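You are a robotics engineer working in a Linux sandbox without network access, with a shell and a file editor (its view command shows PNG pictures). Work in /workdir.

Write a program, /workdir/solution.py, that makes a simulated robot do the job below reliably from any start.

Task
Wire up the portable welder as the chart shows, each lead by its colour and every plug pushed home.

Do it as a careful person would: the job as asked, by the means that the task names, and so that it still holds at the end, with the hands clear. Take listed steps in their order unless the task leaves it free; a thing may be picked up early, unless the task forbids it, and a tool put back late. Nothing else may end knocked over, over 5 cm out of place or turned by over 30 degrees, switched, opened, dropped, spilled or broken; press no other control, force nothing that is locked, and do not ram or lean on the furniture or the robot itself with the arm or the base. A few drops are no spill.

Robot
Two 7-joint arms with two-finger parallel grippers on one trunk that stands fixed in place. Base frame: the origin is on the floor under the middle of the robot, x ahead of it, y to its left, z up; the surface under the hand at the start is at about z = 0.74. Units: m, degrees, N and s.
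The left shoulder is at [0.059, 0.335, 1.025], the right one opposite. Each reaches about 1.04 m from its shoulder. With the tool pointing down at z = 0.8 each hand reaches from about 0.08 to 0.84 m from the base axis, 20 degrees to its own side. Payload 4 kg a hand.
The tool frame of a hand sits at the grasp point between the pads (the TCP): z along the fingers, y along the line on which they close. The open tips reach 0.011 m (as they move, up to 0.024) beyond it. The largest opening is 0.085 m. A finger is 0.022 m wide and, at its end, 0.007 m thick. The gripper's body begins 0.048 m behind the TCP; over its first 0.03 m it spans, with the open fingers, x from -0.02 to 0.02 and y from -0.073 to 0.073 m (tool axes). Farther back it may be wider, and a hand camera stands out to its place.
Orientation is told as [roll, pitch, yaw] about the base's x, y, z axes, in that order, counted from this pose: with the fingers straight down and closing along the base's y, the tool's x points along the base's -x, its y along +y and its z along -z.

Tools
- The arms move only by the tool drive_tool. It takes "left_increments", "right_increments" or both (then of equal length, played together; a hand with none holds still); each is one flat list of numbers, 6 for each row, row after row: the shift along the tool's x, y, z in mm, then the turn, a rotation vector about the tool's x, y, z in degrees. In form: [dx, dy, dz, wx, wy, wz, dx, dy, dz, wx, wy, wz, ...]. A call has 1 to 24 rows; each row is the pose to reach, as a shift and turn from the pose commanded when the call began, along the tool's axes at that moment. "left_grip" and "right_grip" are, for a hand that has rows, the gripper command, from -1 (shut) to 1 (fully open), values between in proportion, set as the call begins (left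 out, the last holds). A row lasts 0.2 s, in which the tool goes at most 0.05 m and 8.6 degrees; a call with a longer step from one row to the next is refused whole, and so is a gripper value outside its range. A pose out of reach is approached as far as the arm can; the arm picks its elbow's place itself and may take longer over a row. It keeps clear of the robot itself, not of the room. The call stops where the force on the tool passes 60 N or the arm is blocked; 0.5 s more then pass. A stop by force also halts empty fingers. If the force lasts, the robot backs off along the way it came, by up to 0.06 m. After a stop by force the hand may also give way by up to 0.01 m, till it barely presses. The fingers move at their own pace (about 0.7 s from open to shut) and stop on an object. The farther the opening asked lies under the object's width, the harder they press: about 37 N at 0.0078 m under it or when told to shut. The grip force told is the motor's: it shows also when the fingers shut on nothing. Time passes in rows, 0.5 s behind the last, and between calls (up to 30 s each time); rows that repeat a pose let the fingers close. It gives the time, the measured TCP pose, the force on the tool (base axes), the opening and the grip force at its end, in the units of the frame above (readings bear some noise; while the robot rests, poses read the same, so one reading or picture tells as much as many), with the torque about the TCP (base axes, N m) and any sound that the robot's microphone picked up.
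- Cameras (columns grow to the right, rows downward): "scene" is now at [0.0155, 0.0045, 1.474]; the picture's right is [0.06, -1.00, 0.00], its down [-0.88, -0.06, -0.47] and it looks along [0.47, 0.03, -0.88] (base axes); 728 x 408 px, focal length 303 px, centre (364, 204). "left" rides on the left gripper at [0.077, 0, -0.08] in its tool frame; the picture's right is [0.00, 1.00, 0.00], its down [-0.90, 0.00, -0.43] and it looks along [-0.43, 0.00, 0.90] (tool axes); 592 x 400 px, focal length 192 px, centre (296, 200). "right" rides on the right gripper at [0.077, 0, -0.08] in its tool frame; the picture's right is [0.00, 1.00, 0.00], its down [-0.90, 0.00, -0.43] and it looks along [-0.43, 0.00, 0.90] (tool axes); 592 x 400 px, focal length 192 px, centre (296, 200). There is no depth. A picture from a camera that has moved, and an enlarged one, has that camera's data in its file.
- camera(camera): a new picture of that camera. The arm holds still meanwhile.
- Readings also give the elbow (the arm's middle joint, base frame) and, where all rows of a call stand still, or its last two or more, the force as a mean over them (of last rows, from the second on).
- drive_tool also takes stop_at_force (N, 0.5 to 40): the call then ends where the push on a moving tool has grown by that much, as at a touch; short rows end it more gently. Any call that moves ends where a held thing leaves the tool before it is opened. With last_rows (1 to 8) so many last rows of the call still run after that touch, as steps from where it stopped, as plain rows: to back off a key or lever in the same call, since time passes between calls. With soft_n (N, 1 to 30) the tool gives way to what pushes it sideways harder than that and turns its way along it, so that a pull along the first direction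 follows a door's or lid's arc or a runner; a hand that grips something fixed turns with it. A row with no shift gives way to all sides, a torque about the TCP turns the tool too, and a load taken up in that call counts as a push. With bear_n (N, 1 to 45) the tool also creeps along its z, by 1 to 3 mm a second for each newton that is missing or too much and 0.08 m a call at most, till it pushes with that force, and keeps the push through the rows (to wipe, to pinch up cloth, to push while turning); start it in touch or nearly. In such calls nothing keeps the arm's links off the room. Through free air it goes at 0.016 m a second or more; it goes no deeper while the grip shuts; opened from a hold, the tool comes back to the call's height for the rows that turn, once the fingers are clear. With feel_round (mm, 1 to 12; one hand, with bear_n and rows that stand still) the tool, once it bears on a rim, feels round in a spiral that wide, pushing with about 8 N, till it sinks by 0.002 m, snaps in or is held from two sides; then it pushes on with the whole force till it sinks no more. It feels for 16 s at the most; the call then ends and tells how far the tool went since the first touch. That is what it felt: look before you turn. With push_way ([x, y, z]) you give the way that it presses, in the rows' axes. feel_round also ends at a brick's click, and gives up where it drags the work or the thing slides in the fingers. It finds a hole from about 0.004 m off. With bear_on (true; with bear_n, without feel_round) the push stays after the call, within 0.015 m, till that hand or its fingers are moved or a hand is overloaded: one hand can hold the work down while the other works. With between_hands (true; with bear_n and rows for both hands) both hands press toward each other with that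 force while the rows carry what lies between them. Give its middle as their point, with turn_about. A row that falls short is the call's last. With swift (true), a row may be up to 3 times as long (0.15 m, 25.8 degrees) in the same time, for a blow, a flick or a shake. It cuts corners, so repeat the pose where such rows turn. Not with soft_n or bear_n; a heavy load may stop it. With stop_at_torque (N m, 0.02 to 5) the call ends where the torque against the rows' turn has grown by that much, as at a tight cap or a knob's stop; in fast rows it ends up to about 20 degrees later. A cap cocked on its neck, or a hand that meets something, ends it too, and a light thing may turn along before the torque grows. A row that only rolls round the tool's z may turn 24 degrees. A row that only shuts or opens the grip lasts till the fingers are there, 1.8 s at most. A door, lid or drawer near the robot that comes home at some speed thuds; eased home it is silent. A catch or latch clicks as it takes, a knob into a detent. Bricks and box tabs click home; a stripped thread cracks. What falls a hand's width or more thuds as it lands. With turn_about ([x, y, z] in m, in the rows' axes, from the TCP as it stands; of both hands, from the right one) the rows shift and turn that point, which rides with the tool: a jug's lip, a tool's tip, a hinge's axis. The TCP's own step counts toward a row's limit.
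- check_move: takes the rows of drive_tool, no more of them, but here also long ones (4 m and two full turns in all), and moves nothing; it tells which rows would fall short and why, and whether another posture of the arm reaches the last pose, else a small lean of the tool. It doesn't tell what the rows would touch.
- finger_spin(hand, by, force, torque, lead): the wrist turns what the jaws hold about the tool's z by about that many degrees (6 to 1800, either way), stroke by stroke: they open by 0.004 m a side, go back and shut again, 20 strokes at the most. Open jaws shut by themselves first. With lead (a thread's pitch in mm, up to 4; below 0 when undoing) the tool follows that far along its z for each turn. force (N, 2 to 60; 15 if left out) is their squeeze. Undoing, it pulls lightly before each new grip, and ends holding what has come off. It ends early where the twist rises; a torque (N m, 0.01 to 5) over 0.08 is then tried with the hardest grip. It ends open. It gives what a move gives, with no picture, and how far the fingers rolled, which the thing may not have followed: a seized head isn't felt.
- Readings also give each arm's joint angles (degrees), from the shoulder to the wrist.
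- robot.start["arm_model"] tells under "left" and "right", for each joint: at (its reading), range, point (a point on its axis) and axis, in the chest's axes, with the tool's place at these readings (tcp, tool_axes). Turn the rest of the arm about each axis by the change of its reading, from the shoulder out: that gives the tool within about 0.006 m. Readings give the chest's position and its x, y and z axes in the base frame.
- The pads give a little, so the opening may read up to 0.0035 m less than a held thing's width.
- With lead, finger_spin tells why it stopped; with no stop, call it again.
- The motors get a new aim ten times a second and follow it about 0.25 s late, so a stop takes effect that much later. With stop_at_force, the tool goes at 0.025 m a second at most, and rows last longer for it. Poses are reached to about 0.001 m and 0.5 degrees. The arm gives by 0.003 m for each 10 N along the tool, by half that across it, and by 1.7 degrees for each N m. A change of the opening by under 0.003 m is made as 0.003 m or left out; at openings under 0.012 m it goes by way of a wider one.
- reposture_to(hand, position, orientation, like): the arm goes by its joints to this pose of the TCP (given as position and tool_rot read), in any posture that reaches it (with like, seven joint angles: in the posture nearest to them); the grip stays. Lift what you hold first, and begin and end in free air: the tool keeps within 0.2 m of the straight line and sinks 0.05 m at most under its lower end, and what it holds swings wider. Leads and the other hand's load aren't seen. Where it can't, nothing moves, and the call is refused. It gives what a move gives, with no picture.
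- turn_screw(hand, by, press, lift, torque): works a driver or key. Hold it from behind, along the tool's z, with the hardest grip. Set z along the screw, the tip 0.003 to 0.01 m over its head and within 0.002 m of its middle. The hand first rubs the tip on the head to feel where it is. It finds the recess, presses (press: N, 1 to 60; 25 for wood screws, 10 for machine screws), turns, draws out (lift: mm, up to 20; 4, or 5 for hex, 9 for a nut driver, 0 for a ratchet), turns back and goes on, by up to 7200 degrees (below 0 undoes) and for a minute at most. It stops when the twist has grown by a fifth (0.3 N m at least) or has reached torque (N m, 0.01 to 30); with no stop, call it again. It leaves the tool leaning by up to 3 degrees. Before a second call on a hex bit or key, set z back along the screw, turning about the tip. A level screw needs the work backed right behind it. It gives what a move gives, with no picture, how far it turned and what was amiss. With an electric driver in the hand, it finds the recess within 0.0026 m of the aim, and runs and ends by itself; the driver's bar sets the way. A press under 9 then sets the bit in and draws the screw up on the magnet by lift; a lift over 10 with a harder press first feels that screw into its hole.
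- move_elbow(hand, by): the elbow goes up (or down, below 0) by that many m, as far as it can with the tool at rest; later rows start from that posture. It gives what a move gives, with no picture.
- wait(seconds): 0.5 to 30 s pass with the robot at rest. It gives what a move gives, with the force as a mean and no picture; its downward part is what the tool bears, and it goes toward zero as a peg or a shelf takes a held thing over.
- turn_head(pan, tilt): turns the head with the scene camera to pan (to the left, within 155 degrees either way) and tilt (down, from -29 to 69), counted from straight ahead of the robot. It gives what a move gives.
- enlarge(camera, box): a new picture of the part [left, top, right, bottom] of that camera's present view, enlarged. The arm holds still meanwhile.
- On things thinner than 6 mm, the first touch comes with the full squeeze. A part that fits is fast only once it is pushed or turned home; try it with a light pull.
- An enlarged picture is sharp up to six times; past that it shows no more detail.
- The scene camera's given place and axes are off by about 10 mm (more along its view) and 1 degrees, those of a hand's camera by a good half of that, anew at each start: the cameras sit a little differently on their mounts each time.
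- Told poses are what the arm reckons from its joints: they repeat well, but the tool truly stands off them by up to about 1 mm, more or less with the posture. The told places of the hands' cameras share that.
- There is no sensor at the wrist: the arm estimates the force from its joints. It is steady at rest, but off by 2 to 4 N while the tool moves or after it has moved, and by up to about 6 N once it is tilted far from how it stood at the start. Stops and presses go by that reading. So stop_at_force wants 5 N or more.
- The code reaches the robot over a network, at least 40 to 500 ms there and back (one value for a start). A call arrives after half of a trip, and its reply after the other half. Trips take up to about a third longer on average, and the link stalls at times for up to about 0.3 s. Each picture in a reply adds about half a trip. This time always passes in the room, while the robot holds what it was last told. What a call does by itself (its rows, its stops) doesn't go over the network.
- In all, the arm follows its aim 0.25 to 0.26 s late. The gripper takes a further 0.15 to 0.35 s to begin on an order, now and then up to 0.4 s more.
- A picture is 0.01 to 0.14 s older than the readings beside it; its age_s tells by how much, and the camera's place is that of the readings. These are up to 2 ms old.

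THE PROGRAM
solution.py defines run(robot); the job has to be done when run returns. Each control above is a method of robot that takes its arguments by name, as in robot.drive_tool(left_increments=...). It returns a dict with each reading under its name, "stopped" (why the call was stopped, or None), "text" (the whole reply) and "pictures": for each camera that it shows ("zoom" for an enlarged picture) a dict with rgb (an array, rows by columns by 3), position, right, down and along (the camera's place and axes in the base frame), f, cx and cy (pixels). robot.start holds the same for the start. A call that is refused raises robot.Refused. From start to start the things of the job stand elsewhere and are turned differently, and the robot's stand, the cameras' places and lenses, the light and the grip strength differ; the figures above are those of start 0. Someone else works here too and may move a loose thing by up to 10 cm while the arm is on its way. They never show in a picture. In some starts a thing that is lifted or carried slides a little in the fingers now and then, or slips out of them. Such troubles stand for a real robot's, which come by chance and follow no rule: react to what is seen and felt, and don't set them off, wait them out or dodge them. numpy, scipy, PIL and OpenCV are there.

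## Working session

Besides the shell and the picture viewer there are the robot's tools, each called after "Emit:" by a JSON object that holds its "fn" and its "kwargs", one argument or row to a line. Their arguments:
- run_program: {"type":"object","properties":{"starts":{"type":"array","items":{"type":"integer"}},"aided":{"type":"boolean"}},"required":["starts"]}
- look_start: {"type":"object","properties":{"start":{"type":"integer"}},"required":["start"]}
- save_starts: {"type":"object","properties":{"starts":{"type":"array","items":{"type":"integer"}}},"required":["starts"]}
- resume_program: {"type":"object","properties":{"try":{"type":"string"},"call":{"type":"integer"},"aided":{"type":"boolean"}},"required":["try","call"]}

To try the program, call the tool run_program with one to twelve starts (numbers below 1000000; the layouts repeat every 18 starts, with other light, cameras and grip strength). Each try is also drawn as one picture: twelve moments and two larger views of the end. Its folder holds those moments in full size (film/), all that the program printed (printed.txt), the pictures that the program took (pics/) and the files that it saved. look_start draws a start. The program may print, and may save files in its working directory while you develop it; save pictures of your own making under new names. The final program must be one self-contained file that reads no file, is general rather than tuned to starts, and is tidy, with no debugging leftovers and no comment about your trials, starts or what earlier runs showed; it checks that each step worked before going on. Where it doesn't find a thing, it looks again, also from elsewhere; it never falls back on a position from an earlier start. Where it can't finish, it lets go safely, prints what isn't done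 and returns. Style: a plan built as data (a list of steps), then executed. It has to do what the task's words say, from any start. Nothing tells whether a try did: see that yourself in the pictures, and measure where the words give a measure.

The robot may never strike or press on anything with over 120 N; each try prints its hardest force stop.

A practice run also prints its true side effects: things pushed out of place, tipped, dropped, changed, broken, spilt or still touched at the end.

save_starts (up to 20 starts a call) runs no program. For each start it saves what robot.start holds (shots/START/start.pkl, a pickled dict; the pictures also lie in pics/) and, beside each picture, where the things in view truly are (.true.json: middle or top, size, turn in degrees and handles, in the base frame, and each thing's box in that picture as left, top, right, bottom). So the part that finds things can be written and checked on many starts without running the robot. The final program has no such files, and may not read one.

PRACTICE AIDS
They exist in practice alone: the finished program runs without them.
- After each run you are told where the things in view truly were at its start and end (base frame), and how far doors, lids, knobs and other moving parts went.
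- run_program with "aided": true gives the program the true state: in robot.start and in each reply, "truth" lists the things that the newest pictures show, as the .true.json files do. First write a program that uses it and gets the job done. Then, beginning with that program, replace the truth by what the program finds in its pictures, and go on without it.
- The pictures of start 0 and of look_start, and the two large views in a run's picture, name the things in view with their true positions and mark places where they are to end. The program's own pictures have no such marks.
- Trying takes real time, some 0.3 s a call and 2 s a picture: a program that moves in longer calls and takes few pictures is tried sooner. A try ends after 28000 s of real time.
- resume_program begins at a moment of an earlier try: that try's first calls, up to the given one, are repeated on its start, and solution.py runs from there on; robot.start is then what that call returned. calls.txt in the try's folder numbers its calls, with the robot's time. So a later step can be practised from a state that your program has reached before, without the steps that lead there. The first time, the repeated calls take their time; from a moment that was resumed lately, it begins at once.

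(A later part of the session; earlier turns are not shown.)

```bash
cd /workdir/dev; cat p1.py p2.py
```

```text
"""Wire up the portable welder: both plugs of each lead go into the sockets that the chart gives for its colour.

A plug is taken from above, across its body, and turned pin down so that the hand's camera looks
over it at the socket. The cameras are first calibrated on the sockets themselves.
"""
from contextlib import suppress
from dataclasses import dataclass
from itertools import combinations, islice, permutations, product

import cv2
import numpy as np
from scipy.ndimage import gaussian_filter
from scipy.optimize import least_squares, linear_sum_assignment
from scipy.spatial.distance import cdist
from scipy.spatial.transform import Rotation as Rot

UP = np.array([0.0, 0.0, 1.0])
TOOL_DOWN = np.diag([-1.0, 1.0, -1.0])
HANDS = ("left", "right")
SIDE = {"left": 1.0, "right": -1.0}
ROUGH_TABLE = 0.74
rad = np.radians

# Plugs: a cylindrical body with a tapered boot behind it and a pin in front.
BODY_R, BODY_L, ROUNDING, PIN_R = 0.00685, 0.028, 0.001, 0.0029
BOOT_L, BOOT_R = 0.010, (0.004, 0.0027)
CORD_L, CORD_R, CORD_STEP = 0.42, 0.002, 0.006
PIN_L = {"battery": 0.0095, "lens": 0.0095, "stylus": 0.0297, "earth": 0.0297}
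HUE = {"red": 0.0, "yellow": 45.0, "green": 127.0, "blue": 220.0}

# Devices: the sockets' height, and blocks (front, back, right, left, height) about the sockets' middle.
# The welder's further blocks are its knob and the chart that stands behind it.
SOCKET_HEIGHT = {"welder": 0.0728, "battery": 0.0497, "lens": 0.0288, "stylus": 0.0408, "earth": 0.0408}
SOCKET_PITCH = 0.042
HOLE, WASHER = (0.0015, 0.0058), (0.008, 0.012)
CHART_DEVICES = ("battery", "lens", "stylus", "earth")
BLOCKS = {
    "welder": [(-0.028, 0.083, -0.092, 0.092, 0.072), (-0.042, 0.0, -0.066, -0.034, 0.048), (0.135, 0.30, -0.22, 0.22, 0.27)],
    "battery": [(-0.025, 0.086, -0.036, 0.036, 0.050)],
    "lens": [(-0.025, 0.086, -0.036, 0.036, 0.028), (0.045, 0.090, -0.038, 0.038, 0.110)],
    "stylus": [(-0.025, 0.086, -0.036, 0.036, 0.040), (0.035, 0.088, -0.038, 0.038, 0.115)],
    "earth": [(-0.026, 0.085, -0.036, 0.036, 0.014), (-0.020, 0.020, -0.020, 0.020, 0.040)],
}

# The hand, in its tool frame: how far the pads reach and half their width; the arm's resting posture.
PAD_END, PAD_HALF = 0.024, 0.011
LIFT, CLEAR, PUSH, ATTEMPTS = 0.09, 0.33, 26, 8
ROLLS = (0, 8, -8, 16, -16, 30, -30, 50, -50, 75, -75, 105, -105, 140, -140, 180)
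TRUNK_GAP = 0.12
PARKED = rad([-36, 10, 0, 90, -8, 85, -52])

# How far a camera's place and turn, and the readings of the joints that carry it, may be off.
MOUNT_SPREAD = np.repeat([0.010, 0.015, 0.002], [3, 3, 7])
# From where each hand looks at the welder to calibrate its camera: offset, camera azimuth and tilt.
CALIBRATION_POSES = [((-0.03, 0, 0.17), 90, 0), ((-0.09, 0, 0.16), 0, 0), ((-0.03, 0, 0.16), -80, 0), ((-0.13, 0, 0.11), -20, 45)]


class Trouble(Exception):
    """A step could not be done this time."""


# ---------------------------------------------------------------- geometry

def unit(v):
    return v / np.maximum(np.linalg.norm(v, axis=-1, keepdims=True), 1e-12)


def level(azimuth):
    return np.array([np.cos(azimuth), np.sin(azimuth), 0.0])


def turn(rotvec):
    return Rot.from_rotvec(rotvec).as_matrix()


def tool_axes(camera_azimuth, tilt=0.0):
    """The fingers point down, tilted toward the side on which the camera rides (degrees)."""
    way, tilt = level(rad(camera_azimuth)), rad(tilt)
    x, z = np.cos(tilt) * way + np.sin(tilt) * UP, np.sin(tilt) * way - np.cos(tilt) * UP
    return np.stack([x, np.cross(z, x), z], 1)


def between(a, b, step, swing):
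    """Poses from a (left out) to b, at most step metres and swing degrees apart."""
    spin = Rot.from_matrix(a[1].T @ b[1]).as_rotvec()
    count = int(np.ceil(max(np.linalg.norm(b[0] - a[0]) / step, np.linalg.norm(spin) / rad(swing), 1e-6)))
    return [(a[0] + (b[0] - a[0]) * t, a[1] @ turn(spin * t)) for t in np.arange(1, count + 1) / count]


def plane_grid(centre, half_x, half_y, step):
    x, y = (np.arange(-round(h / step), round(h / step) + 1) * step for h in (half_x, half_y))
    x, y = np.meshgrid(x, y, indexing="ij")
    return np.stack([x, y, 0 * x], -1) + centre


def set_right(pose, hinges, offsets):
    """A told pose, corrected for small offsets in the readings of the joints whose points and axes are hinges."""
    points, axes = hinges
    return pose[0] + offsets @ np.cross(axes, pose[0] - points), turn(offsets @ axes) @ pose[1]


class Chain:
    """Forward and inverse kinematics of one arm, for many postures at once."""

    def __init__(self, model, chest):
        self.at = rad(model["at"])
        self.low, self.high = rad(model["range"]).T
        self.points, self.axes = np.array(model["point"]) + chest, unit(np.array(model["axis"], float))
        self.tcp = np.array(model["tcp"]) + chest
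        self.tool = Rot.from_matrix(np.array(model["tool_axes"]).T).as_matrix()

    def forward(self, q):
        rot, shift, points, axes = np.tile(np.eye(3), (len(q), 1, 1)), np.zeros((len(q), 3)), [], []
        for i, (point, axis) in enumerate(zip(self.points, self.axes)):
            points.append(rot @ point + shift)
            axes.append(rot @ axis)
            rot = rot @ turn((q[:, i] - self.at[i])[:, None] * axis)
            shift = points[-1] - rot @ point
        return rot @ self.tcp + shift, rot @ self.tool, np.stack(points, 1), np.stack(axes, 1)

    def solve(self, q, position, axes, rounds=30):
        """Postures near q that reach the pose, how far each misses it, and the places of their joints.

        Like the robot, it takes the shortest way and swings the elbow only to keep it off the trunk.
        """
        for _ in range(rounds + 1):
            tcp, rot, points, ways = self.forward(q)
            miss = np.concatenate([position - tcp, 0.3 * Rot.from_matrix(axes @ rot.transpose(0, 2, 1)).as_rotvec()], 1)
            jac = np.concatenate([np.cross(ways, tcp[:, None] - points), 0.3 * ways], 2)
            inverse = jac @ np.linalg.inv(jac.transpose(0, 2, 1) @ jac + 1e-4 * np.eye(6))
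            step, elbow = (inverse @ miss[..., None])[..., 0], points[:, 3] * [1, 1, 0]
            outward = (np.cross(ways, points[:, 3:4] - points) @ unit(elbow)[..., None])[..., 0] * (np.arange(7) < 3)
            swing = outward - (inverse @ (jac.transpose(0, 2, 1) @ outward[..., None]))[..., 0]
            lack = np.maximum(TRUNK_GAP - np.linalg.norm(elbow, axis=1) - (outward * step).sum(1), 0)
            step += swing * (lack / ((swing * outward).sum(1) + 1e-3))[:, None]
            q = np.clip(q + step * np.minimum(1, 0.4 / (np.abs(step).max(1, keepdims=True) + 1e-9)), self.low, self.high)
        return q, np.linalg.norm(miss, axis=1), points

    def margin(self, q):
        return np.degrees(np.minimum(q - self.low, self.high - q).min(-1))


# ---------------------------------------------------------------- pictures

class View:
    """One picture. Its camera's pose is the told one, corrected by that camera's entry in mounts.

    A mount is the camera's shift and turn in its own axes, and the offsets of the joints that carry it.
    """

    def __init__(self, picture, camera, mounts, hinges=np.zeros((2, 7, 3))):
        self.rgb, self.camera, self.mounts, self.hinges = picture["rgb"], camera, mounts, hinges
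        self.f, self.centre = picture["f"], np.array([picture["cx"], picture["cy"]]) - 0.5
        axes = np.stack([picture[k] for k in ("right", "down", "along")], 1)
        self.told = np.array(picture["position"]), Rot.from_matrix(axes).as_matrix()
        self.maps, self.last = {}, (None, None)

    def pose(self, mount=None):
        mount = self.mounts[self.camera] if mount is None else mount
        if mount is not self.last[0]:
            place, axes = set_right(self.told, self.hinges, mount[6:])
            self.last = mount, (place + axes @ mount[:3], axes @ turn(mount[3:6]))
        return self.last[1]

    def project(self, points, mount=None):
        place, axes = self.pose(mount)
        local = (points - place) @ axes
        return self.centre + self.f * local[..., :2] / np.maximum(local[..., 2:], 1e-3)

    def ray(self, pixels):
        place, axes = self.pose()
        flat = (np.asarray(pixels, float) - self.centre) / self.f
        return place, unit(np.concatenate([flat, np.ones_like(flat[..., :1])], -1) @ axes.T)

    def at_height(self, pixels, z):
        place, way = self.ray(pixels)
        return place + way * (z - place[2]) / np.minimum(way[..., 2:], -1e-3)

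    def pixel_size(self, point):
        place, axes = self.pose()
        return max((point - place) @ axes[:, 2], 1e-3) / self.f

    def inside(self, pixels):
        return np.all((pixels >= 0) & (pixels <= np.array(self.rgb.shape[1::-1]) - 1), -1)

    def read(self, pixels, image=None):
        image = self.rgb.astype(np.float32) if image is None else image
        flat = np.clip(pixels, -1, 2000).astype(np.float32).reshape(-1, pixels.shape[-2], 2)
        values = cv2.remap(image, flat, None, cv2.INTER_LINEAR, borderMode=cv2.BORDER_REPLICATE)
        return values.reshape(pixels.shape[:-1] + image.shape[2:])

    def likeness(self, colour):
        """For each pixel, from 0 to 1, how much it looks like that lead's plastic."""
        if colour not in self.maps:
            smooth = cv2.GaussianBlur(self.rgb.astype(np.float32), (0, 0), 0.7)
            hue, saturation, value = cv2.split(cv2.cvtColor(smooth, cv2.COLOR_RGB2HSV))
            off = np.abs((hue - HUE[colour] + 180) % 360 - 180) / (24.0 if colour in ("green", "blue") else 12.0)
            self.maps[colour] = (np.clip(2.0 - 1.5 * off, 0, 1) * np.clip((saturation - 0.33) / 0.14, 0, 1)
                                 * np.clip((saturation * value - 10) / 10, 0, 1))
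        return self.maps[colour]

    def strands(self, colour):
        """For each pixel, from 0 to 1, how much of a thin cord of that colour lies over its background."""
        if ("strands", colour) not in self.maps:
            pure = unit(cv2.cvtColor(np.float32([[[HUE[colour], 0.8, 1]]]), cv2.COLOR_HSV2RGB))
            ground = unit(cv2.medianBlur(self.rgb, 21) + np.float32(20))
            seen = unit(cv2.GaussianBlur(self.rgb + np.float32(20), (0, 0), 0.9))
            seen, pure = (part - ground * (part * ground).sum(-1, keepdims=True) for part in (seen, pure))
            share = (seen * pure).sum(-1) / ((pure * pure).sum(-1) + 0.01)
            tint = np.clip(((unit(seen) * unit(pure)).sum(-1) - 0.75) / 0.15, 0, 1)
            self.maps["strands", colour] = (np.tanh(4 * np.maximum(share - 0.03, 0)) * tint).astype(np.float32)
        return self.maps["strands", colour]

    def edges(self, blur):
        """The picture's edges, each as a vector at twice its normal's angle: thinned and then spread, or with no blur as they are."""
        if blur not in self.maps:
            gy, gx = np.gradient(cv2.GaussianBlur(np.log(self.rgb.astype(np.float32) + 50), (0, 0), 1.2), axis=(0, 1))
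            double = ((gx + 1j * gy) ** 2).sum(-1)
            size, angle = np.sqrt(np.abs(double)).astype(np.float32), np.angle(double) / 2
            pixels, normals = np.dstack(np.indices(size.shape)[::-1]), np.dstack([np.cos(angle), np.sin(angle)])
            ahead, behind = self.read(pixels + normals, size), self.read(pixels - normals, size)
            if blur:
                strength = 2.5 * blur * (size >= np.maximum(ahead, behind)) * np.clip((size - 0.008) / 0.035, 0, 1)
            else:
                strength = size / (0.02 + cv2.dilate(size, np.ones((5, 5))))
            field = strength[..., None] * np.dstack([np.cos(2 * angle), np.sin(2 * angle)])
            self.maps[blur] = gaussian_filter(field, (blur, blur, 0)).astype(np.float32)
        return self.maps[blur]

    def sample(self, image, points):
        """An image's values where the points in space are seen; zero outside the picture."""
        pixels = np.rint(self.project(points)).astype(int)
        inside = self.inside(pixels)
        pixels[~inside] = 0
        return image[pixels[..., 1], pixels[..., 0]] * inside

    def coloured(self, points, colour):
        return self.sample(self.likeness(colour), points)

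    def blobs(self, colour):
        """The pixels in the middle of patches of that colour, and the patches' half widths."""
        mask = cv2.morphologyEx((self.likeness(colour) > 0.5).astype(np.uint8), cv2.MORPH_CLOSE, np.ones((3, 3)))
        width = cv2.GaussianBlur(cv2.distanceTransform(mask, cv2.DIST_L2, 5), (0, 0), 1.2)
        rows, columns = np.nonzero((width == cv2.dilate(width, np.ones((9, 9)))) & (width > 1.5))
        order = np.argsort(-width[rows, columns])
        return np.stack([columns, rows], 1)[order].astype(float), width[rows, columns][order]


# ---------------------------------------------------------------- sockets

def ring_peaks(view, centre, half_x, half_y, count):
    """The likeliest places, on the level plane through centre, of a washer with a hole in its middle."""
    step = 0.0007
    grid = plane_grid(centre, half_x + 0.014, half_y + 0.014, step)
    pixels = view.project(grid)
    image = cv2.GaussianBlur(np.log(view.read(pixels) + 25), (0, 0), 1.0)
    gx, gy = np.gradient(image, axis=(0, 1))
    parts = [(gx * gx - gy * gy).sum(-1), (2 * gx * gy).sum(-1), (gx * gx + gy * gy).sum(-1)]
    parts = [p / np.sqrt(parts[2] + 1e-4) for p in parts]
    x, y = np.mgrid[-18:19, -18:19] * step
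    radius, angle = np.hypot(x, y), 2 * np.arctan2(y, x)
    score = 0
    for low, high in ((0.002, 0.0055), (0.0085, 0.0118)):
        band = (radius > low) & (radius < high)
        cos, sin, total = (cv2.filter2D(p, -1, (band * k / band.sum()).astype(np.float32))
                           for p, k in zip(parts, (np.cos(angle), np.sin(angle), 1.0)))
        score = score + (cos + sin) / (total + 0.015)
    score = score * cv2.erode(view.inside(pixels).astype(np.uint8), np.ones((31, 31)), borderValue=0)
    rows, columns = np.nonzero((score == cv2.dilate(score, np.ones((21, 21)))) & (score > 0.45))
    return [grid[rows[i], columns[i]] for i in np.argsort(-score[rows, columns])[:count]]


def ring_centre(view, guess, bands=(HOLE, WASHER)):
    """The exact middle of a socket near guess, or None where the pattern in these bands is not concentric."""
    centre = np.array(guess, float)
    for sharpness in (1, 3, 5, 7):
        grid = plane_grid(centre, 0.0135, 0.0135, 0.00025)
        image = cv2.GaussianBlur(np.log(view.read(view.project(grid)) + 25), (0, 0), 1.0)
        gx, gy = np.gradient(image, axis=(0, 1))
        dx, dy = (grid - centre)[..., 0], (grid - centre)[..., 1]
        radius = np.hypot(dx, dy) + 1e-9
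        radial, energy = (gx * dx[..., None] + gy * dy[..., None]) / radius[..., None], gx * gx + gy * gy + 1e-12
        weight = ((radius > bands[0][0]) & (radius < bands[-1][1]))[..., None] * (radial ** 2 / energy) ** sharpness
        xx, xy, yy = (weight * gy * gy).sum(-1), -(weight * gx * gy).sum(-1), (weight * gx * gx).sum(-1)
        normal = np.array([[xx.sum(), xy.sum()], [xy.sum(), yy.sum()]]) + 1e-12 * np.eye(2)
< truncated lines 286-307 >
...() < 0.003:
                    return row
    return None


def adjust(mounts, points, sightings):
    """Fit the cameras' mounts (in place) and the points to sightings (view, point's index, pixel).

    Gives the points and by how much each sighting misses, in metres.
    """
    cameras = list(mounts)
    groups = {}
    for number, (view, _, _) in enumerate(sightings):
        groups.setdefault(view, []).append(number)
    index, pixels = np.array([s[1] for s in sightings]), np.array([s[2] for s in sightings])
    sizes = np.array([view.pixel_size(points[i]) for view, i, _ in sightings])[:, None]

    def split(x):
        return x[:-points.size].reshape(len(cameras), -1), x[-points.size:].reshape(-1, 3)

    def residuals(x):
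        (trial, places), seen = split(x), np.zeros_like(pixels)
        for view, numbers in groups.items():
            seen[numbers] = view.project(places[index[numbers]], trial[cameras.index(view.camera)])
        return np.concatenate([((seen - pixels) * sizes).ravel() / 0.0003, (trial / MOUNT_SPREAD).ravel(),
                               (places - points).ravel() / 0.03])

    start = np.concatenate([np.ravel([mounts[c] for c in cameras]), points.ravel()])
    fit = least_squares(residuals, start, loss="soft_l1", x_scale=0.001)
    fitted, places = split(fit.x)
    mounts.update(zip(cameras, fitted))
    return places, np.linalg.norm(fit.fun[:pixels.size].reshape(-1, 2), axis=1) * 0.0003


# ---------------------------------------------------------------- plugs

FRONT = 15


@dataclass
class Plug:
    """The middle of a plug's body and the way that its pin points."""
    colour: str
    centre: np.ndarray
    way: np.ndarray

    def at(self, along):
        return self.centre + np.multiply.outer(along, self.way)

    def seen_from(self, pose):
        return Plug(self.colour, (self.centre - pose[0]) @ pose[1], self.way @ pose[1])

    def carried_to(self, pose):
        return Plug(self.colour, pose[0] + pose[1] @ self.centre, pose[1] @ self.way)


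def across(way):
    """Two unit vectors at right angles to way and to each other; the first is level."""
    first = unit(np.cross(way, UP) + [0.0, 1e-9, 0.0])
    return first, np.cross(way, first)


def resemblance(view, colour, centres, ways):
    """For many poses, how well a plug's body and boot would explain the picture: up to 1."""
    sight = unit(centres - view.pose()[0])
    side = unit(np.cross(ways, sight))
    ahead, end_on = np.cross(sight, side), np.abs((ways * sight).sum(-1))[:, None]
    half, cap = BODY_L / 2 * np.sqrt(1.0001 - end_on ** 2), BODY_R * end_on

    def mean(spots):
        """Each spot: so many half lengths, end caps and millimetres ahead, and so many millimetres aside."""
        halves, caps, more, aside = np.array(spots).T
        along = halves * half + caps * cap + 0.001 * more
        points = centres[:, None] + along[..., None] * ahead[:, None] + 0.001 * aside[:, None] * side[:, None]
        return view.coloured(points, colour).mean(1)

    body = mean([(s, 0.6 * s, -2 * s, t) for s in (-1, -0.4, 0.4, 1) for t in (-4.8, 0, 4.8)])
    boot = mean([(-1, -1, more, 0) for more in (-1, -4, -7)])
    beside = np.sort([mean([(s, 0, 0, t) for s in (-0.9, 0, 0.9)]) for t in (-10, 10)], axis=0)
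    before = mean([(1, 1, 3, 0), (1, 0.7, 3, -5), (1, 0.7, 3, 5)])
    behind = mean([(-1, -0.5, -4, t) for t in (-6.5, 6.5)])
    return body * (0.7 + 0.3 * boot) - 0.8 * beside[0] - 0.2 * beside[1] - 0.7 * before - 0.4 * behind


def agreement(views, colour, centres, ways):
    """The resemblance over several pictures; the best two count most, as others may be blocked."""
    scores = -np.sort(-np.clip([resemblance(view, colour, centres, ways) for view in views], 0, 1), axis=0)
    return scores[0] if len(views) == 1 else (scores[0] + scores[1]) / 2 + 0.25 * scores[2:3].sum(0)


def search_pose(views, plug, reach, swing, settle):
    """The pose near that of plug which agrees best with the pictures, and its score.

    settle turns tried centres and ways into possible ones, and gives a bonus for each.
    """
    random, centres, ways = np.random.default_rng(0), plug.centre[None], plug.way[None]
    for shrink, count in ((1.0, 2000), (0.5, 800), (0.25, 600), (0.12, 400)):
        parents = random.integers(len(centres), size=count)
        centres, ways, bonus = settle(centres[parents] + random.normal(0, reach * shrink, (count, 3)),
                                      unit(ways[parents] + random.normal(0, min(swing, 0.6) * shrink if shrink < 1 else swing, (count, 3))))
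        scores = agreement(views, plug.colour, centres, ways)
        best = np.argsort(-scores - bonus)[:20]
        centres, ways = centres[best], ways[best]
    return Plug(plug.colour, centres[0], ways[0]), scores[best[0]] + min(bonus[best[0]], 0)


def in_the_open(table, others):
    """For search_pose: no plug is inside the table or another plug, and many lie flat."""
    def settle(centres, ways):
        flat = (np.arange(len(ways)) % 2 == 0) & (centres[:, 2] < table + 0.018)
        ways[flat] = unit(ways[flat] * [1, 1, 0])
        lowest = table + BODY_L / 2 * np.abs(ways[:, 2]) + BODY_R * np.sqrt(1.0001 - ways[:, 2] ** 2)
        centres[:, 2] = np.where(flat, lowest, np.maximum(centres[:, 2], lowest))
        taken = np.reshape([other.at(np.linspace(-0.012, 0.012, 7)) for other in others], (-1, 3))
        gaps = [cdist(centres + along * ways, taken).min(1, initial=1) for along in (-0.008, 0, 0.008)]
        return centres, ways, 0.05 * flat - 150 * np.maximum(0.0125 - np.min(gaps, axis=0), 0)
    return settle


def plug_shape(pin=None):
    """The edges by which a plug is known: arcs (place, radius, rounding, angles) and flanks (places, radii).

    Without a pin it is the coloured part's outline, of which the first FRONT points are the body's front.
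    With a pin's length it is what the hand's camera sees of a plug between the pads.
    """
    back, boot = -BODY_L / 2, np.linspace(0.6, 0.95, 3)
    arcs = [(BODY_L / 2 - ROUNDING, BODY_R, ROUNDING, np.linspace(20, 160, FRONT))]
    flanks = [(back - BOOT_L * boot, np.interp(boot, (0, 1), BOOT_R))]
    if pin is None:
        return (arcs + [(back + ROUNDING, BODY_R, ROUNDING, -np.r_[10:41:10, 140:171:10])],
                flanks + [(np.linspace(-0.012, 0.012, 10), np.full(10, BODY_R))])
    arcs += [(back + ROUNDING, BODY_R, ROUNDING, -np.r_[30:51:10, 130:151:10]),
             (back, BOOT_R[0], 0.0, np.linspace(20, 160, 6)), (back - BOOT_L, BOOT_R[1], 0.0, np.linspace(20, 160, 6))]
    if pin > BODY_L:
        arcs.append((BODY_L / 2 + pin - ROUNDING, PIN_R, ROUNDING, np.linspace(45, 135, 7)))
    return arcs, flanks + [(np.linspace(0.009, 0.013, 5), np.full(5, BODY_R))]


def outline(view, centres, ways, shape):
    """For many poses, points on the edges of the plug's shape and their outward normals in the picture."""
    (eye, axes), centres, ways = view.pose(), centres[:, None], ways[:, None]
    side = unit(np.cross(ways, centres - eye))
    near, points, normals = np.cross(ways, side), [], []
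    for along, radius, rounding, degrees in shape[0]:
        middle, angles = centres + along * ways, rad(degrees)[:, None]
        radial = np.cos(angles) * side + np.sin(angles) * near * np.sign(((middle - eye) * ways).sum(-1, keepdims=True))
        ring = middle + (radius - rounding) * radial
        out = unit(np.cross(np.cross(ways, radial), ring - eye))
        normals.append(out * np.sign((out * radial).sum(-1, keepdims=True)))
        points.append(ring + rounding * normals[-1])
    for (along, radii), sign in product(shape[1], (-1, 1)):
        lean = np.clip(radii[:, None] / np.abs(((centres - eye) * near).sum(-1, keepdims=True)), 0, 0.9)
        out = sign * np.sqrt(1 - lean ** 2) * side + lean * near
        points.append(centres + along[:, None] * ways + radii[:, None] * out)
        normals.append(out - np.polyfit(along, radii, 1)[0] * ways)
    return np.concatenate(points, 1), unit(np.concatenate(normals, 1) @ axes[:, :2])


def edge_support(view, centres, ways, shape, blur):
    """For many poses, the share of the shape's edges that run along edges in the picture."""
    points, normals = outline(view, centres, ways, shape)
    field = view.read(view.project(points), view.edges(blur))
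    along = (field[..., 0] + 1j * field[..., 1]) * (normals[..., 0] - 1j * normals[..., 1]) ** 2
    return np.minimum(along.real, 1).mean(1)


def edge_offsets(view, colour, pixels, normals, reach):
    """How far along each normal the plug's edge lies, in pixels, and whether there is one.

    The front arc mirrors its surroundings, so it need not show the plug's colour.
    """
    steps = np.arange(-round(2 * reach) - 6, round(2 * reach) + 7) / 2
    lines = pixels[:, None] + steps[:, None] * normals[:, None]
    profile, like = view.read(lines), view.read(lines, view.likeness(colour))
    slope = np.linalg.norm(profile[:, 7:-5] - profile[:, 5:-7], axis=-1)
    outside = np.minimum(like[:, 12:], like[:, 9:-3])
    drop = np.clip(np.maximum(like[:, :-12], like[:, 3:-9]) - outside, 0, 1)
    drop[:FRONT] = np.maximum(drop, 0.6 * (1 - outside))[:FRONT]
    merit = slope * drop * np.exp(-0.5 * (steps[6:-6] / reach) ** 2)
    rows, best = np.arange(len(lines)), np.clip(merit.argmax(1), 1, slope.shape[1] - 2)
    low, middle, high = (slope[rows, best + k] for k in (-1, 0, 1))
    between_steps = np.clip(0.5 * (high - low) / np.maximum(2 * middle - low - high, 1e-3), -1, 1)
    return steps[6:-6][best] + between_steps / 2, (drop[rows, best] > 0.35) & (middle > 4) & view.inside(pixels)


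def fit_plug(views, plug, spread, expected=None, reach=0.004):
    """Fit the plug's outline to the edges in the pictures. Gives it, and each picture's share of matched outline.

    spread, in the base frame, is how far the centre and the way may stray from the expected plug: two 3 x 3
    matrices that turn a difference into standard deviations.
    """
    expected = expected or plug
    for reach in np.geomspace(reach, 0.0006, 7):
        swings = np.array(across(plug.way))
        rows = [np.c_[spread[0], np.zeros((3, 2))], np.c_[np.zeros((3, 3)), spread[1] @ np.cross(swings, plug.way).T]]
        misses, shares = [spread[0] @ (expected.centre - plug.centre), spread[1] @ (expected.way - plug.way)], []
        for view in views:
            points, normals = (part[0] for part in outline(view, plug.centre[None], plug.way[None], plug_shape()))
            pixels, size = view.project(points), view.pixel_size(plug.centre)
            offsets, found = edge_offsets(view, plug.colour, pixels, normals, max(reach / size, 1.5))
            moves = list(np.eye(3)) + [np.cross(swing, points - plug.centre) for swing in swings]
            slopes = np.stack([((view.project(points + 1e-5 * m) - pixels) * normals).sum(1) / 1e-5 for m in moves], 1)
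            weight = found / (1 + (offsets / max(0.4 * reach / size, 0.8)) ** 2) / (1.0 + 0.0002 / size)
            rows.append(slopes * weight[:, None])
            misses.append(offsets * weight)
            shares.append(np.mean(found & (np.abs(offsets) < 0.8 + 0.0004 / size)))
        step = np.linalg.lstsq(np.concatenate(rows), np.concatenate(misses), rcond=None)[0]
        plug = Plug(plug.colour, plug.centre + step[:3], turn(step[3:] @ swings) @ plug.way)
    return plug, np.array(shares)


def fit_held(view, pose, held, pin):
    """The pose between the pads, in the tool frame, of a plug last known as held; and how well it fits."""
    random, slant, shape = np.random.default_rng(0), np.arctan2(-held.way[0], held.way[2]), plug_shape(pin)
    sight = unit((held.centre - (view.pose()[0] - pose[0]) @ pose[1]) * [1, 0, 1])
    basis, best = np.array([np.cross(sight, [0, 1, 0]), [0, 1, 0], sight]), np.zeros((1, 5))
    stages = [(1, 5, 6000), (0.4, 5, 3000), (0.2, 2.5, 2000), (0.08, 2.5, 1500)] + [(0.03, 0, 800)] * 4
    for shrink, blur, count in stages:
        noise = random.normal(size=(count, 5)) * shrink * [0.005, 0.001, 0.004, 0.4, 0.08]
        one, other = best[random.integers(len(best), size=(2, count))]
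        tried = one + noise + (blur == 0) * random.normal(size=(count, 1)) * (one - other)
        centres = pose[0] + (held.centre + tried[:, :3] @ basis) @ pose[1].T
        ways = unit(np.c_[-np.sin(slant + tried[:, 3]), held.way[1] + tried[:, 4], np.cos(slant + tried[:, 3])]) @ pose[1].T
        support = edge_support(view, centres, ways, shape, blur)
        coloured = 0.5 * resemblance(view, held.colour, centres, ways) if blur else 0
        order = np.argsort(0.004 * np.log1p((tried / [0.003, 0.002, 0.002, 0.15, 0.02]) ** 2).sum(1) - support - coloured)[:40]
        best = tried[order]
    return Plug(held.colour, centres[order[0]], ways[order[0]]).seen_from(pose), support[order[0]]


def in_line(view, a, b):
    return np.linalg.norm(view.project(a.centre) - view.project(b.centre)) * view.pixel_size(a.centre) < 0.009


def find_plugs(views, colour, table, known=()):
    """The plugs of that colour, other than the known ones, that two pictures or more show; the clearest first."""
    heights, spots = table + BODY_R + np.arange(0, 0.14, 0.003), []
    for view in views:
        for pixel, width in zip(*view.blobs(colour)):
            line = view.at_height(pixel, heights[:, None])
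            if 0.0033 < width * view.pixel_size(line[0]) < 0.016:
                cross = 0.003 * np.vstack([np.eye(3), -np.eye(3)])
                votes = sum(v.coloured(line[:, None] + cross, colour).mean(1) for v in views if v is not view)
                best = np.argmax(votes - 2 * (heights - table))
                if votes[best] > 0.6 and all(np.linalg.norm(line[best] - spot) > 0.005 for _, spot in spots):
                    spots.append((votes[best], line[best]))
    found = list(known)

    def search(spot, reach):
        return search_pose(views, Plug(colour, spot, UP), reach, 9.0, in_the_open(table, found))

    rough, tried = [search(spot, 0.006) for _, spot in sorted(spots, key=lambda s: -s[0])[:16]], [plug.centre for plug in known]
    while rough and len(found) < 2:
        plug, score = rough.pop(np.argmax([score for _, score in rough]))
        if score > 0.55 and all(np.linalg.norm(plug.centre - centre) > 0.011 for centre in tried):
            tried.append(plug.centre)
            near = [view for view in views if resemblance(view, colour, plug.centre[None], plug.way[None])[0] > 0.2
                    and not any(in_line(view, plug, other) for other in found)]
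            plug, shares = fit_plug(near, plug, spread=(np.eye(3) / 0.002, np.eye(3) / 0.1))
            if np.sort(shares)[-2:].sum() > 1.0:
                found.append(plug)
                rough = [(other, score) for other, score in rough if np.linalg.norm(other.centre - plug.centre) > 0.02]
                rough += [search(plug.centre + side * 0.015 * across(plug.way)[0], 0.008) for side in (-1, 1)]
    return found[len(known):]
```

```bash
cd /workdir/dev; cat p2c.py p2b.py p3.py
```

```text
# ---------------------------------------------------------------- cords

def trace_cord(views, plug, table):
    """Points CORD_STEP apart, from the plug's middle along its cord for as far as the pictures show that."""
    maps = [cv2.GaussianBlur(view.strands(plug.colour), (0, 0), 1.0) for view in views]
    random, count = np.random.default_rng(0), 900
    paths, scores = plug.at(-np.arange(0, BODY_L / 2 + BOOT_L + 0.001, CORD_STEP))[None], np.zeros(1)
    best = (0.0, paths[0])
    for _ in range(round(CORD_L / CORD_STEP) - 1):
        parents = np.arange(count) % len(paths)
        last, way = paths[parents, -1], unit(paths[parents, -1] - paths[parents, -2])
        points = last + CORD_STEP * unit(way + random.normal(0, 0.22, (count, 3)))
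        points[:, 2] = np.maximum(points[:, 2], table + CORD_R)
        pixels = [view.project(points) for view in views]
        seen = np.sort([view.read(at, image) * view.inside(at) for view, at, image in zip(views, pixels, maps)], axis=0)
        bend, aloft = np.linalg.norm(unit(points - last) - way, axis=1), np.minimum((points[:, 2] - table) / 0.012, 1)
        scores = scores[parents] + np.sqrt(seen[-1] * seen[-2]) + 0.3 * seen.sum(0) - 0.35 - 1.5 * bend ** 2 - 0.15 * aloft
        order = np.argsort(-scores)
        kept = order[np.sort(np.unique(np.rint(points[order] / 0.0012), axis=0, return_index=True)[1])[:80]]
        paths, scores = np.concatenate([paths[parents[kept]], points[kept, None]], 1), scores[kept]
        if scores[0] > best[0]:
            best = (scores[0], paths[0])
        elif scores[0] < best[0] - 4:
            break
    return best[1]


def finely(cords):
    """Points along the cords, a quarter of a step apart."""
    return np.concatenate([np.zeros((0, 3))] + [np.linspace(c[:-1], c[1:], 4, endpoint=False).reshape(-1, 3) for c in cords])


def lies_on(view, cords, upper, lower):
    """Whether the lead of the upper colour is the one that shows where the two cross."""
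    points, others = finely(cords[upper]), finely(cords[lower])
    crossings = points[(cdist(view.project(points), view.project(others)) < 1.0).any(1)]
    return (view.sample(view.strands(upper), crossings) - view.sample(view.strands(lower), crossings)).sum() > 0.5


# ---------------------------------------------------------------- the bench

def nearest_point(rays):
    """The point nearest to the rays (place, way), and its greatest distance from one of them."""
    flats = [np.eye(3) - np.outer(way, way) for _, way in rays]
    point = np.linalg.lstsq(sum(flats), sum(flat @ place for flat, (place, _) in zip(flats, rays)), rcond=None)[0]
    return point, max(np.linalg.norm(flat @ (point - place)) for flat, (place, _) in zip(flats, rays))


def device_sockets(views, row, table):
    """Sockets off the welder that two cameras or more see: a list of (place, [(view, pixel)])."""
    middle = np.r_[row.mean(0)[:2], table + SOCKET_HEIGHT["stylus"]]
    seen = [(view, view.project(place)) for view in views for place in find_sockets(view, middle, 0.16, 0.45, 20)]
    seen = [(view, pixel) for view, pixel in seen
            if np.linalg.norm(view.at_height(pixel, row[0, 2]) - row, axis=1).min() > 0.01]
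    groups = []
    for (a, at_a), (b, at_b) in combinations(seen, 2):
        place, miss = nearest_point([a.ray(at_a), b.ray(at_b)])
        if a.camera != b.camera and miss < 0.004 and abs(place[2] - middle[2]) < 0.02:
            group = [(view, pixel) for view, pixel in seen
                     if np.linalg.norm(view.project(place) - pixel) * view.pixel_size(place) < 0.005]
            groups.append((nearest_point([view.ray(pixel) for view, pixel in group])[0], group))
    kept = []
    for place, group in sorted(groups, key=lambda g: -len(g[1])):
        if all(np.linalg.norm(place - other) > 0.04 for other, _ in kept):
            kept.append((place, group))
    return kept


def name_devices(found, table):
    """Which socket is whose: told by its height, and the earth block from the stylus stand by its copper plate."""
    def copper(place, group):
        shares = []
        for view, _ in group:
            plate = view.project(plane_grid(np.r_[place[:2], table + 0.012] + [0.02, 0, 0], 0.05, 0.035, 0.004))
            hue, saturation, _ = cv2.split(cv2.cvtColor(view.read(plate), cv2.COLOR_RGB2HSV))
            shares.append(np.mean((np.abs(hue - 20) < 14) & (saturation > 0.45)))
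        return np.mean(shares)

    names = list(PIN_L)
    cost = np.array([[abs(place[2] - table - SOCKET_HEIGHT[name]) / 0.006 + ((copper(place, group) > 0.2) != (name == "earth"))
                      for place, group in found] for name in names]).reshape(len(names), -1)
    return {names[i]: found[k] for i, k in zip(*linear_sum_assignment(np.minimum(cost, 1.0))) if cost[i, k] < 1}


def row_yaw(row):
    return np.arctan2(*(row[0] - row[-1])[1::-1]) - np.pi / 2


def device_yaw(views, device, socket, near):
    """The way, near the given one, in which the edges of the device's top run back from its front."""
    front, back, _, half, height = BLOCKS[device][0]
    yaws, scores = near + rad(np.arange(-45, 46, 2)), []
    for yaw in yaws:
        ahead, aside = level(yaw), level(yaw + np.pi / 2)
        top = socket + UP * (height - SOCKET_HEIGHT[device])
        edges = [(top + s * half * aside + np.outer(np.linspace(front, back, 14), ahead), aside) for s in (-1, 1)]
        edges += [(top + x * ahead + np.outer(np.linspace(-half, half, 14), aside), ahead) for x in (front, back)]
        score = 0.0
        for view in views:
            for line, normal in edges:
                pixels = view.project(line + np.multiply.outer([-0.004, -0.002, 0, 0.002, 0.004], normal)[:, None])
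                shade = np.log(view.read(pixels) + 25)
                steps = np.clip(shade[2:] - shade[:-2], -0.25, 0.25) * view.inside(pixels[2])[:, None]
                score += np.linalg.norm(steps.mean(1), axis=-1).max()
        scores.append(score)
    return yaws[np.argmax(scores)]


def read_chart(view):
    """The chart as {colour: (number of the welder's socket from the left, device)}, or None."""
    hue, saturation, value = cv2.split(cv2.cvtColor(cv2.blur(view.rgb, (3, 3)).astype(np.float32), cv2.COLOR_RGB2HSV))
    paper = cv2.blur(((saturation < 0.3) & (value > 0.62 * np.percentile(value, 95))).astype(np.float32), (41, 41))
    ends = {}
    for colour in HUE:
        mask = cv2.morphologyEx((view.likeness(colour) > 0.5).astype(np.uint8), cv2.MORPH_CLOSE, np.ones((3, 3)))
        pixels, widths = view.blobs(colour)
        pixels = [p for p in pixels if paper[int(p[1]), int(p[0])] > 0.3][:6]
        ends[colour] = [(a, b) for a, b in permutations(pixels, 2) if b[1] - a[1] > 25]
    best = (0.08, None)
    for choice in product(*ends.values()):
        dots = np.array(choice)
        orders = np.argsort(dots[..., 0], axis=0)
        rows = [dots[orders[:, k], k] for k in (0, 1)]
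        uneven = max(np.abs(r - np.linspace(r[0], r[3], 4)).max() / (np.linalg.norm(r[3] - r[0]) + 1e-6) for r in rows)
        if uneven < best[0]:
            ranks = np.argsort(orders, axis=0)
            best = (uneven, {colour: (int(top), CHART_DEVICES[bottom]) for colour, (top, bottom) in zip(ends, ranks)})
    return best[1]


class Bench:
    """What is known of the table and of the things on it. A socket is named (device, number from the left)."""

    def __init__(self, table, sockets, yaws):
        self.table, self.sockets, self.yaws = table, sockets, yaws
        self.filled, self.proud, self.loose, self.cords, self.failures = {}, set(), [], {}, []

    def middle(self, device):
        return np.mean([place for (name, _), place in self.sockets.items() if name == device], axis=0)

    def row(self):
        """A point on the table in the middle of the devices' row, and the way that they face away from."""
        places = [self.middle(device) for device in BLOCKS]
        return np.r_[np.median(places, axis=0)[:2], self.table], np.median(list(self.yaws.values()))

    def seated(self, socket, colour):
        return Plug(colour, self.sockets[socket] + UP * BODY_L / 2, -UP)

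    def other_cords(self, colour):
        return finely(cord for other, cords in self.cords.items() if other != colour for cord in cords)

    def device_room(self, points):
        """How far the points are from the devices and the chart."""
        room = np.full(points.shape[:-1], np.inf)
        for device, blocks in BLOCKS.items():
            local = (points - np.r_[self.middle(device)[:2], self.table]) @ turn(UP * self.yaws[device])
            for front, back, right, left, height in blocks:
                out = np.maximum([front, right, -height] - local, local - [back, left, height])
                room = np.minimum(room, np.linalg.norm(np.maximum(out, 0), axis=-1) + np.minimum(out.max(-1), 0))
        return room

    def room(self, points, but=None):
        """How far the points are from the devices, the chart and the plugs other than but."""
        room = self.device_room(points)
        for plug in [self.seated(*item) for item in self.filled.items()] + [p for p in self.loose if p is not but]:
            along = np.clip((points - plug.centre) @ plug.way, -0.016, 0.016)
            room = np.minimum(room, np.linalg.norm(points - plug.at(along), axis=-1) - BODY_R)
        return room


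def standing_plug(views, plug):
    """An upright plug near this one, fitted to the pictures that show it; and how many of them agree with it."""
    near = [view for view in views if resemblance(view, plug.colour, plug.centre[None], plug.way[None])[0] > 0.1]
    plug, shares = fit_plug(near, plug, spread=(np.eye(3) / 0.003, np.eye(3) / 0.02))
    return plug, np.sum(shares > 0.5)


def signs_of(views, bench, socket, reach):
    """Where, within reach of its known place, the socket or the plug in it shows: rows of a place and its votes."""
    known = bench.sockets[socket]
    if socket in bench.filled:
        colour, grid = bench.filled[socket], plane_grid(known, reach, reach, 0.002)
        votes = sum(view.coloured(grid + UP * height, colour) for view in views for height in (0.007, 0.014, 0.021))
        votes = cv2.GaussianBlur(votes, (0, 0), 2.0)
        peaks = grid[(votes == cv2.dilate(votes, np.ones((11, 11)))) & (votes > 3.5)]
        fits = [standing_plug(views, Plug(colour, peak + UP * BODY_L / 2, -UP)) for peak in peaks]
        signs = [(*plug.centre[:2], known[2], count) for plug, count in fits if abs(plug.at(BODY_L / 2)[2] - known[2]) < 0.004]
    else:
        rings = [ring for view in views for ring in find_sockets(view, known, reach, reach, 10)]
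        signs = [(*ring, np.sum(np.linalg.norm(rings - ring, axis=1) < 0.003)) for ring in rings]
    others = [place for other, place in bench.sockets.items() if other[0] != socket[0]]
    signs = np.reshape(signs, (-1, 4))
    return signs[(signs[:, 3] > 0) & (cdist(signs[:, :3], others) > 0.02).all(1)]


def find_again(views, bench, device):
    """Look for the device by its sockets and the plugs in them. Tells whether it has moved, and notes where to."""
    sockets = [socket for socket in bench.sockets if socket[0] == device]
    known = np.array([bench.sockets[socket] for socket in sockets])
    yaws = rad(np.arange(-40, 40.1, 0.5)) if len(sockets) > 1 else np.zeros(1)
    for reach in (0.008, 0.13):
        signs = [signs_of(views, bench, socket, reach) for socket in sockets]
        tried = [known[None]] + [sign[:3] + (known - known[i]) @ turn(-yaws[:, None] * UP) for i in range(len(sockets)) for sign in signs[i]]
        tried = np.concatenate(tried)
        support = np.stack([(np.minimum(rows[:, 3], 2) * np.exp(-(cdist(tried[:, i], rows[:, :3]) / 0.004) ** 2)).max(1, initial=0)
                            for i, rows in enumerate(signs)], 1)
        moved = np.linalg.norm(tried - known, axis=2).max(1)
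        best = np.argmax(np.sqrt(support).sum(1) - 2 * moved)
        if support[best].min() > 0.5:
            break
    if moved[best] < 0.002 or support[best].sum() < (0.7 if moved[best] < 0.012 else 1.3) * np.sqrt(len(sockets)):
        return False
    bench.sockets.update(zip(sockets, tried[best]))
    bench.yaws[device] = row_yaw(tried[best]) if len(sockets) > 1 else device_yaw(views, device, tried[best, 0], bench.yaws[device])
    return True


def has_come_out(views, bench, socket):
    """Whether a socket that had a plug shows its hole again."""
    place = bench.sockets[socket]
    body = place + np.outer([0.007, 0.014, 0.021], UP)
    return (np.median([view.coloured(body, bench.filled[socket]).mean() for view in views]) < 0.2
            and views[0].coloured(body, bench.filled[socket]).max() < 0.3 and ring_centre(views[0], place) is not None)


# ---------------------------------------------------------------- the robot

class Arm:
    """One arm's readings and moves. A pose is a pair: the TCP's position and the tool's axes."""

    def __init__(self, rig, name):
        self.rig, self.name, self.side = rig, name, SIDE[name]
        start = rig.robot.start
        self.chain = Chain(start["arm_model"][name], np.array(start["chest position"]))
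        self.shoulder = self.chain.points[1]
        (place, camera_axes), (position, axes) = View(start["pictures"][name], name, rig.mounts).told, self.pose
        self.seat = axes.T @ (place - position), axes.T @ camera_axes

    def reading(self, name):
        return np.array(self.rig.state[f"{self.name}_{name}"])

    @property
    def pose(self):
        axes = Rot.from_euler("xyz", self.reading("tool_rot"), degrees=True).as_matrix() @ TOOL_DOWN
        return set_right((self.reading("position"), axes), self.hinges, self.rig.mounts[self.name][6:])

    @property
    def hinges(self):
        return np.array(self.chain.forward(self.joints[None])[2:])[:, 0]

    @property
    def joints(self):
        return rad(self.reading("joint angles"))

    @property
    def holds_plug(self):
        return 0.0105 < self.reading("gripper_width") < 0.016

    def pose_in(self, view):
        """The tool's pose at the moment of a picture of its own camera."""
        place, axes = set_right(view.told, view.hinges, self.rig.mounts[self.name][6:])
        return place - axes @ self.seat[1].T @ self.seat[0], axes @ self.seat[1].T

    def rows(self, base, poses):
        rows = [np.r_[1000 * base[1].T @ (p - base[0]), Rot.from_matrix(base[1].T @ axes).as_rotvec(degrees=True)]
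                for p, axes in poses]
        return {f"{self.name}_increments": np.ravel(rows).tolist()}

    def move(self, *waypoints, opening=None, step=0.04, swing=8.0, rest=2, **options):
        """Go through the waypoints in straight lines. Gives why the robot stopped, or None."""
        poses = [self.pose]
        for waypoint in waypoints:
            poses += between(poses[-1], waypoint, step, swing)
        poses += poses[-1:] * rest
        if opening is not None:
            options[f"{self.name}_grip"] = float(np.clip(2 * opening / 0.085 - 1, -1, 1))
        for first in range(1, len(poses), 24):
            stopped = self.rig.call("drive_tool", **self.rows(poses[first - 1], poses[first:first + 24]), **options)
            if stopped:
                return stopped
        return None

    def shift(self, by, **options):
        position, axes = self.pose
        return self.move((position + by, axes), **options)

    def go(self, *waypoints, **options):
        """A move through free air, which has to arrive."""
        stopped = self.move(*waypoints, **options)
        if stopped or not self.is_at(waypoints[-1]):
            raise Trouble(f"the {self.name} hand did not get where it was sent: {stopped or 'it fell short'}")

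    def is_at(self, pose, within=0.006):
        position, axes = self.pose
        return np.linalg.norm(position - pose[0]) < within and Rot.from_matrix(axes.T @ pose[1]).magnitude() < rad(3)

    def can_go(self, *waypoints):
        poses = [self.pose]
        for waypoint in waypoints:
            poses += between(poses[-1], waypoint, 1.0, 60.0)
        try:
            return "fall short" not in self.rig.robot.check_move(**self.rows(poses[0], poses[1:]))["text"]
        except self.rig.robot.Refused:
            return False

    def reposture(self, pose, like):
        """Go to the pose by the joints, in the posture nearest to like. Tells whether it got there."""
        orientation = Rot.from_matrix(pose[1] @ TOOL_DOWN).as_euler("xyz", degrees=True)
        try:
            self.rig.call("reposture_to", hand=self.name, position=pose[0].tolist(), orientation=orientation.tolist(),
                          like=np.degrees(like).tolist())
        except self.rig.robot.Refused:
            return False
        return self.is_at(pose)


class Rig:
    """The robot as a whole: its newest readings, its arms and its cameras."""

    def __init__(self, robot):
        self.robot, self.state, self.heard = robot, robot.start, ""
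        self.mounts = {camera: 0 * MOUNT_SPREAD for camera in ("scene",) + HANDS}
        self.scene = robot.start["pictures"]["scene"]
        self.arms = {name: Arm(self, name) for name in HANDS}

    def call(self, tool, **arguments):
        self.state = getattr(self.robot, tool)(**arguments)
        self.heard += " " + str(self.state.get("heard", ""))
        return self.state["stopped"]

    @property
    def snapped(self):
        return "snap" in self.heard

    def turn_head(self, pan, tilt):
        self.call("turn_head", pan=pan, tilt=tilt)
        self.scene = self.robot.camera(camera="scene")["pictures"]["scene"]

    def look(self, camera, point, focal):
        """A new picture round the point, enlarged to about that focal length in pixels."""
        whole = View(self.scene if camera == "scene" else self.robot.start["pictures"][camera], camera, self.mounts)
        hinges = whole.hinges
        if camera != "scene":
            arm = self.arms[camera]
            (position, axes), hinges = arm.pose, arm.hinges
            whole.told = position + axes @ arm.seat[0], axes @ arm.seat[1]
        size = np.array(whole.rgb.shape[1::-1], float)
        half = size / 2 / np.clip(focal / whole.f, 1.05, 6.0)
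        middle = np.clip(whole.project(np.asarray(point)), half, size - half)
        box = np.round(np.r_[middle - half, middle + half]).astype(int).tolist()
        return View(self.robot.enlarge(camera=camera, box=box)["pictures"]["zoom"], camera, self.mounts, hinges)
```

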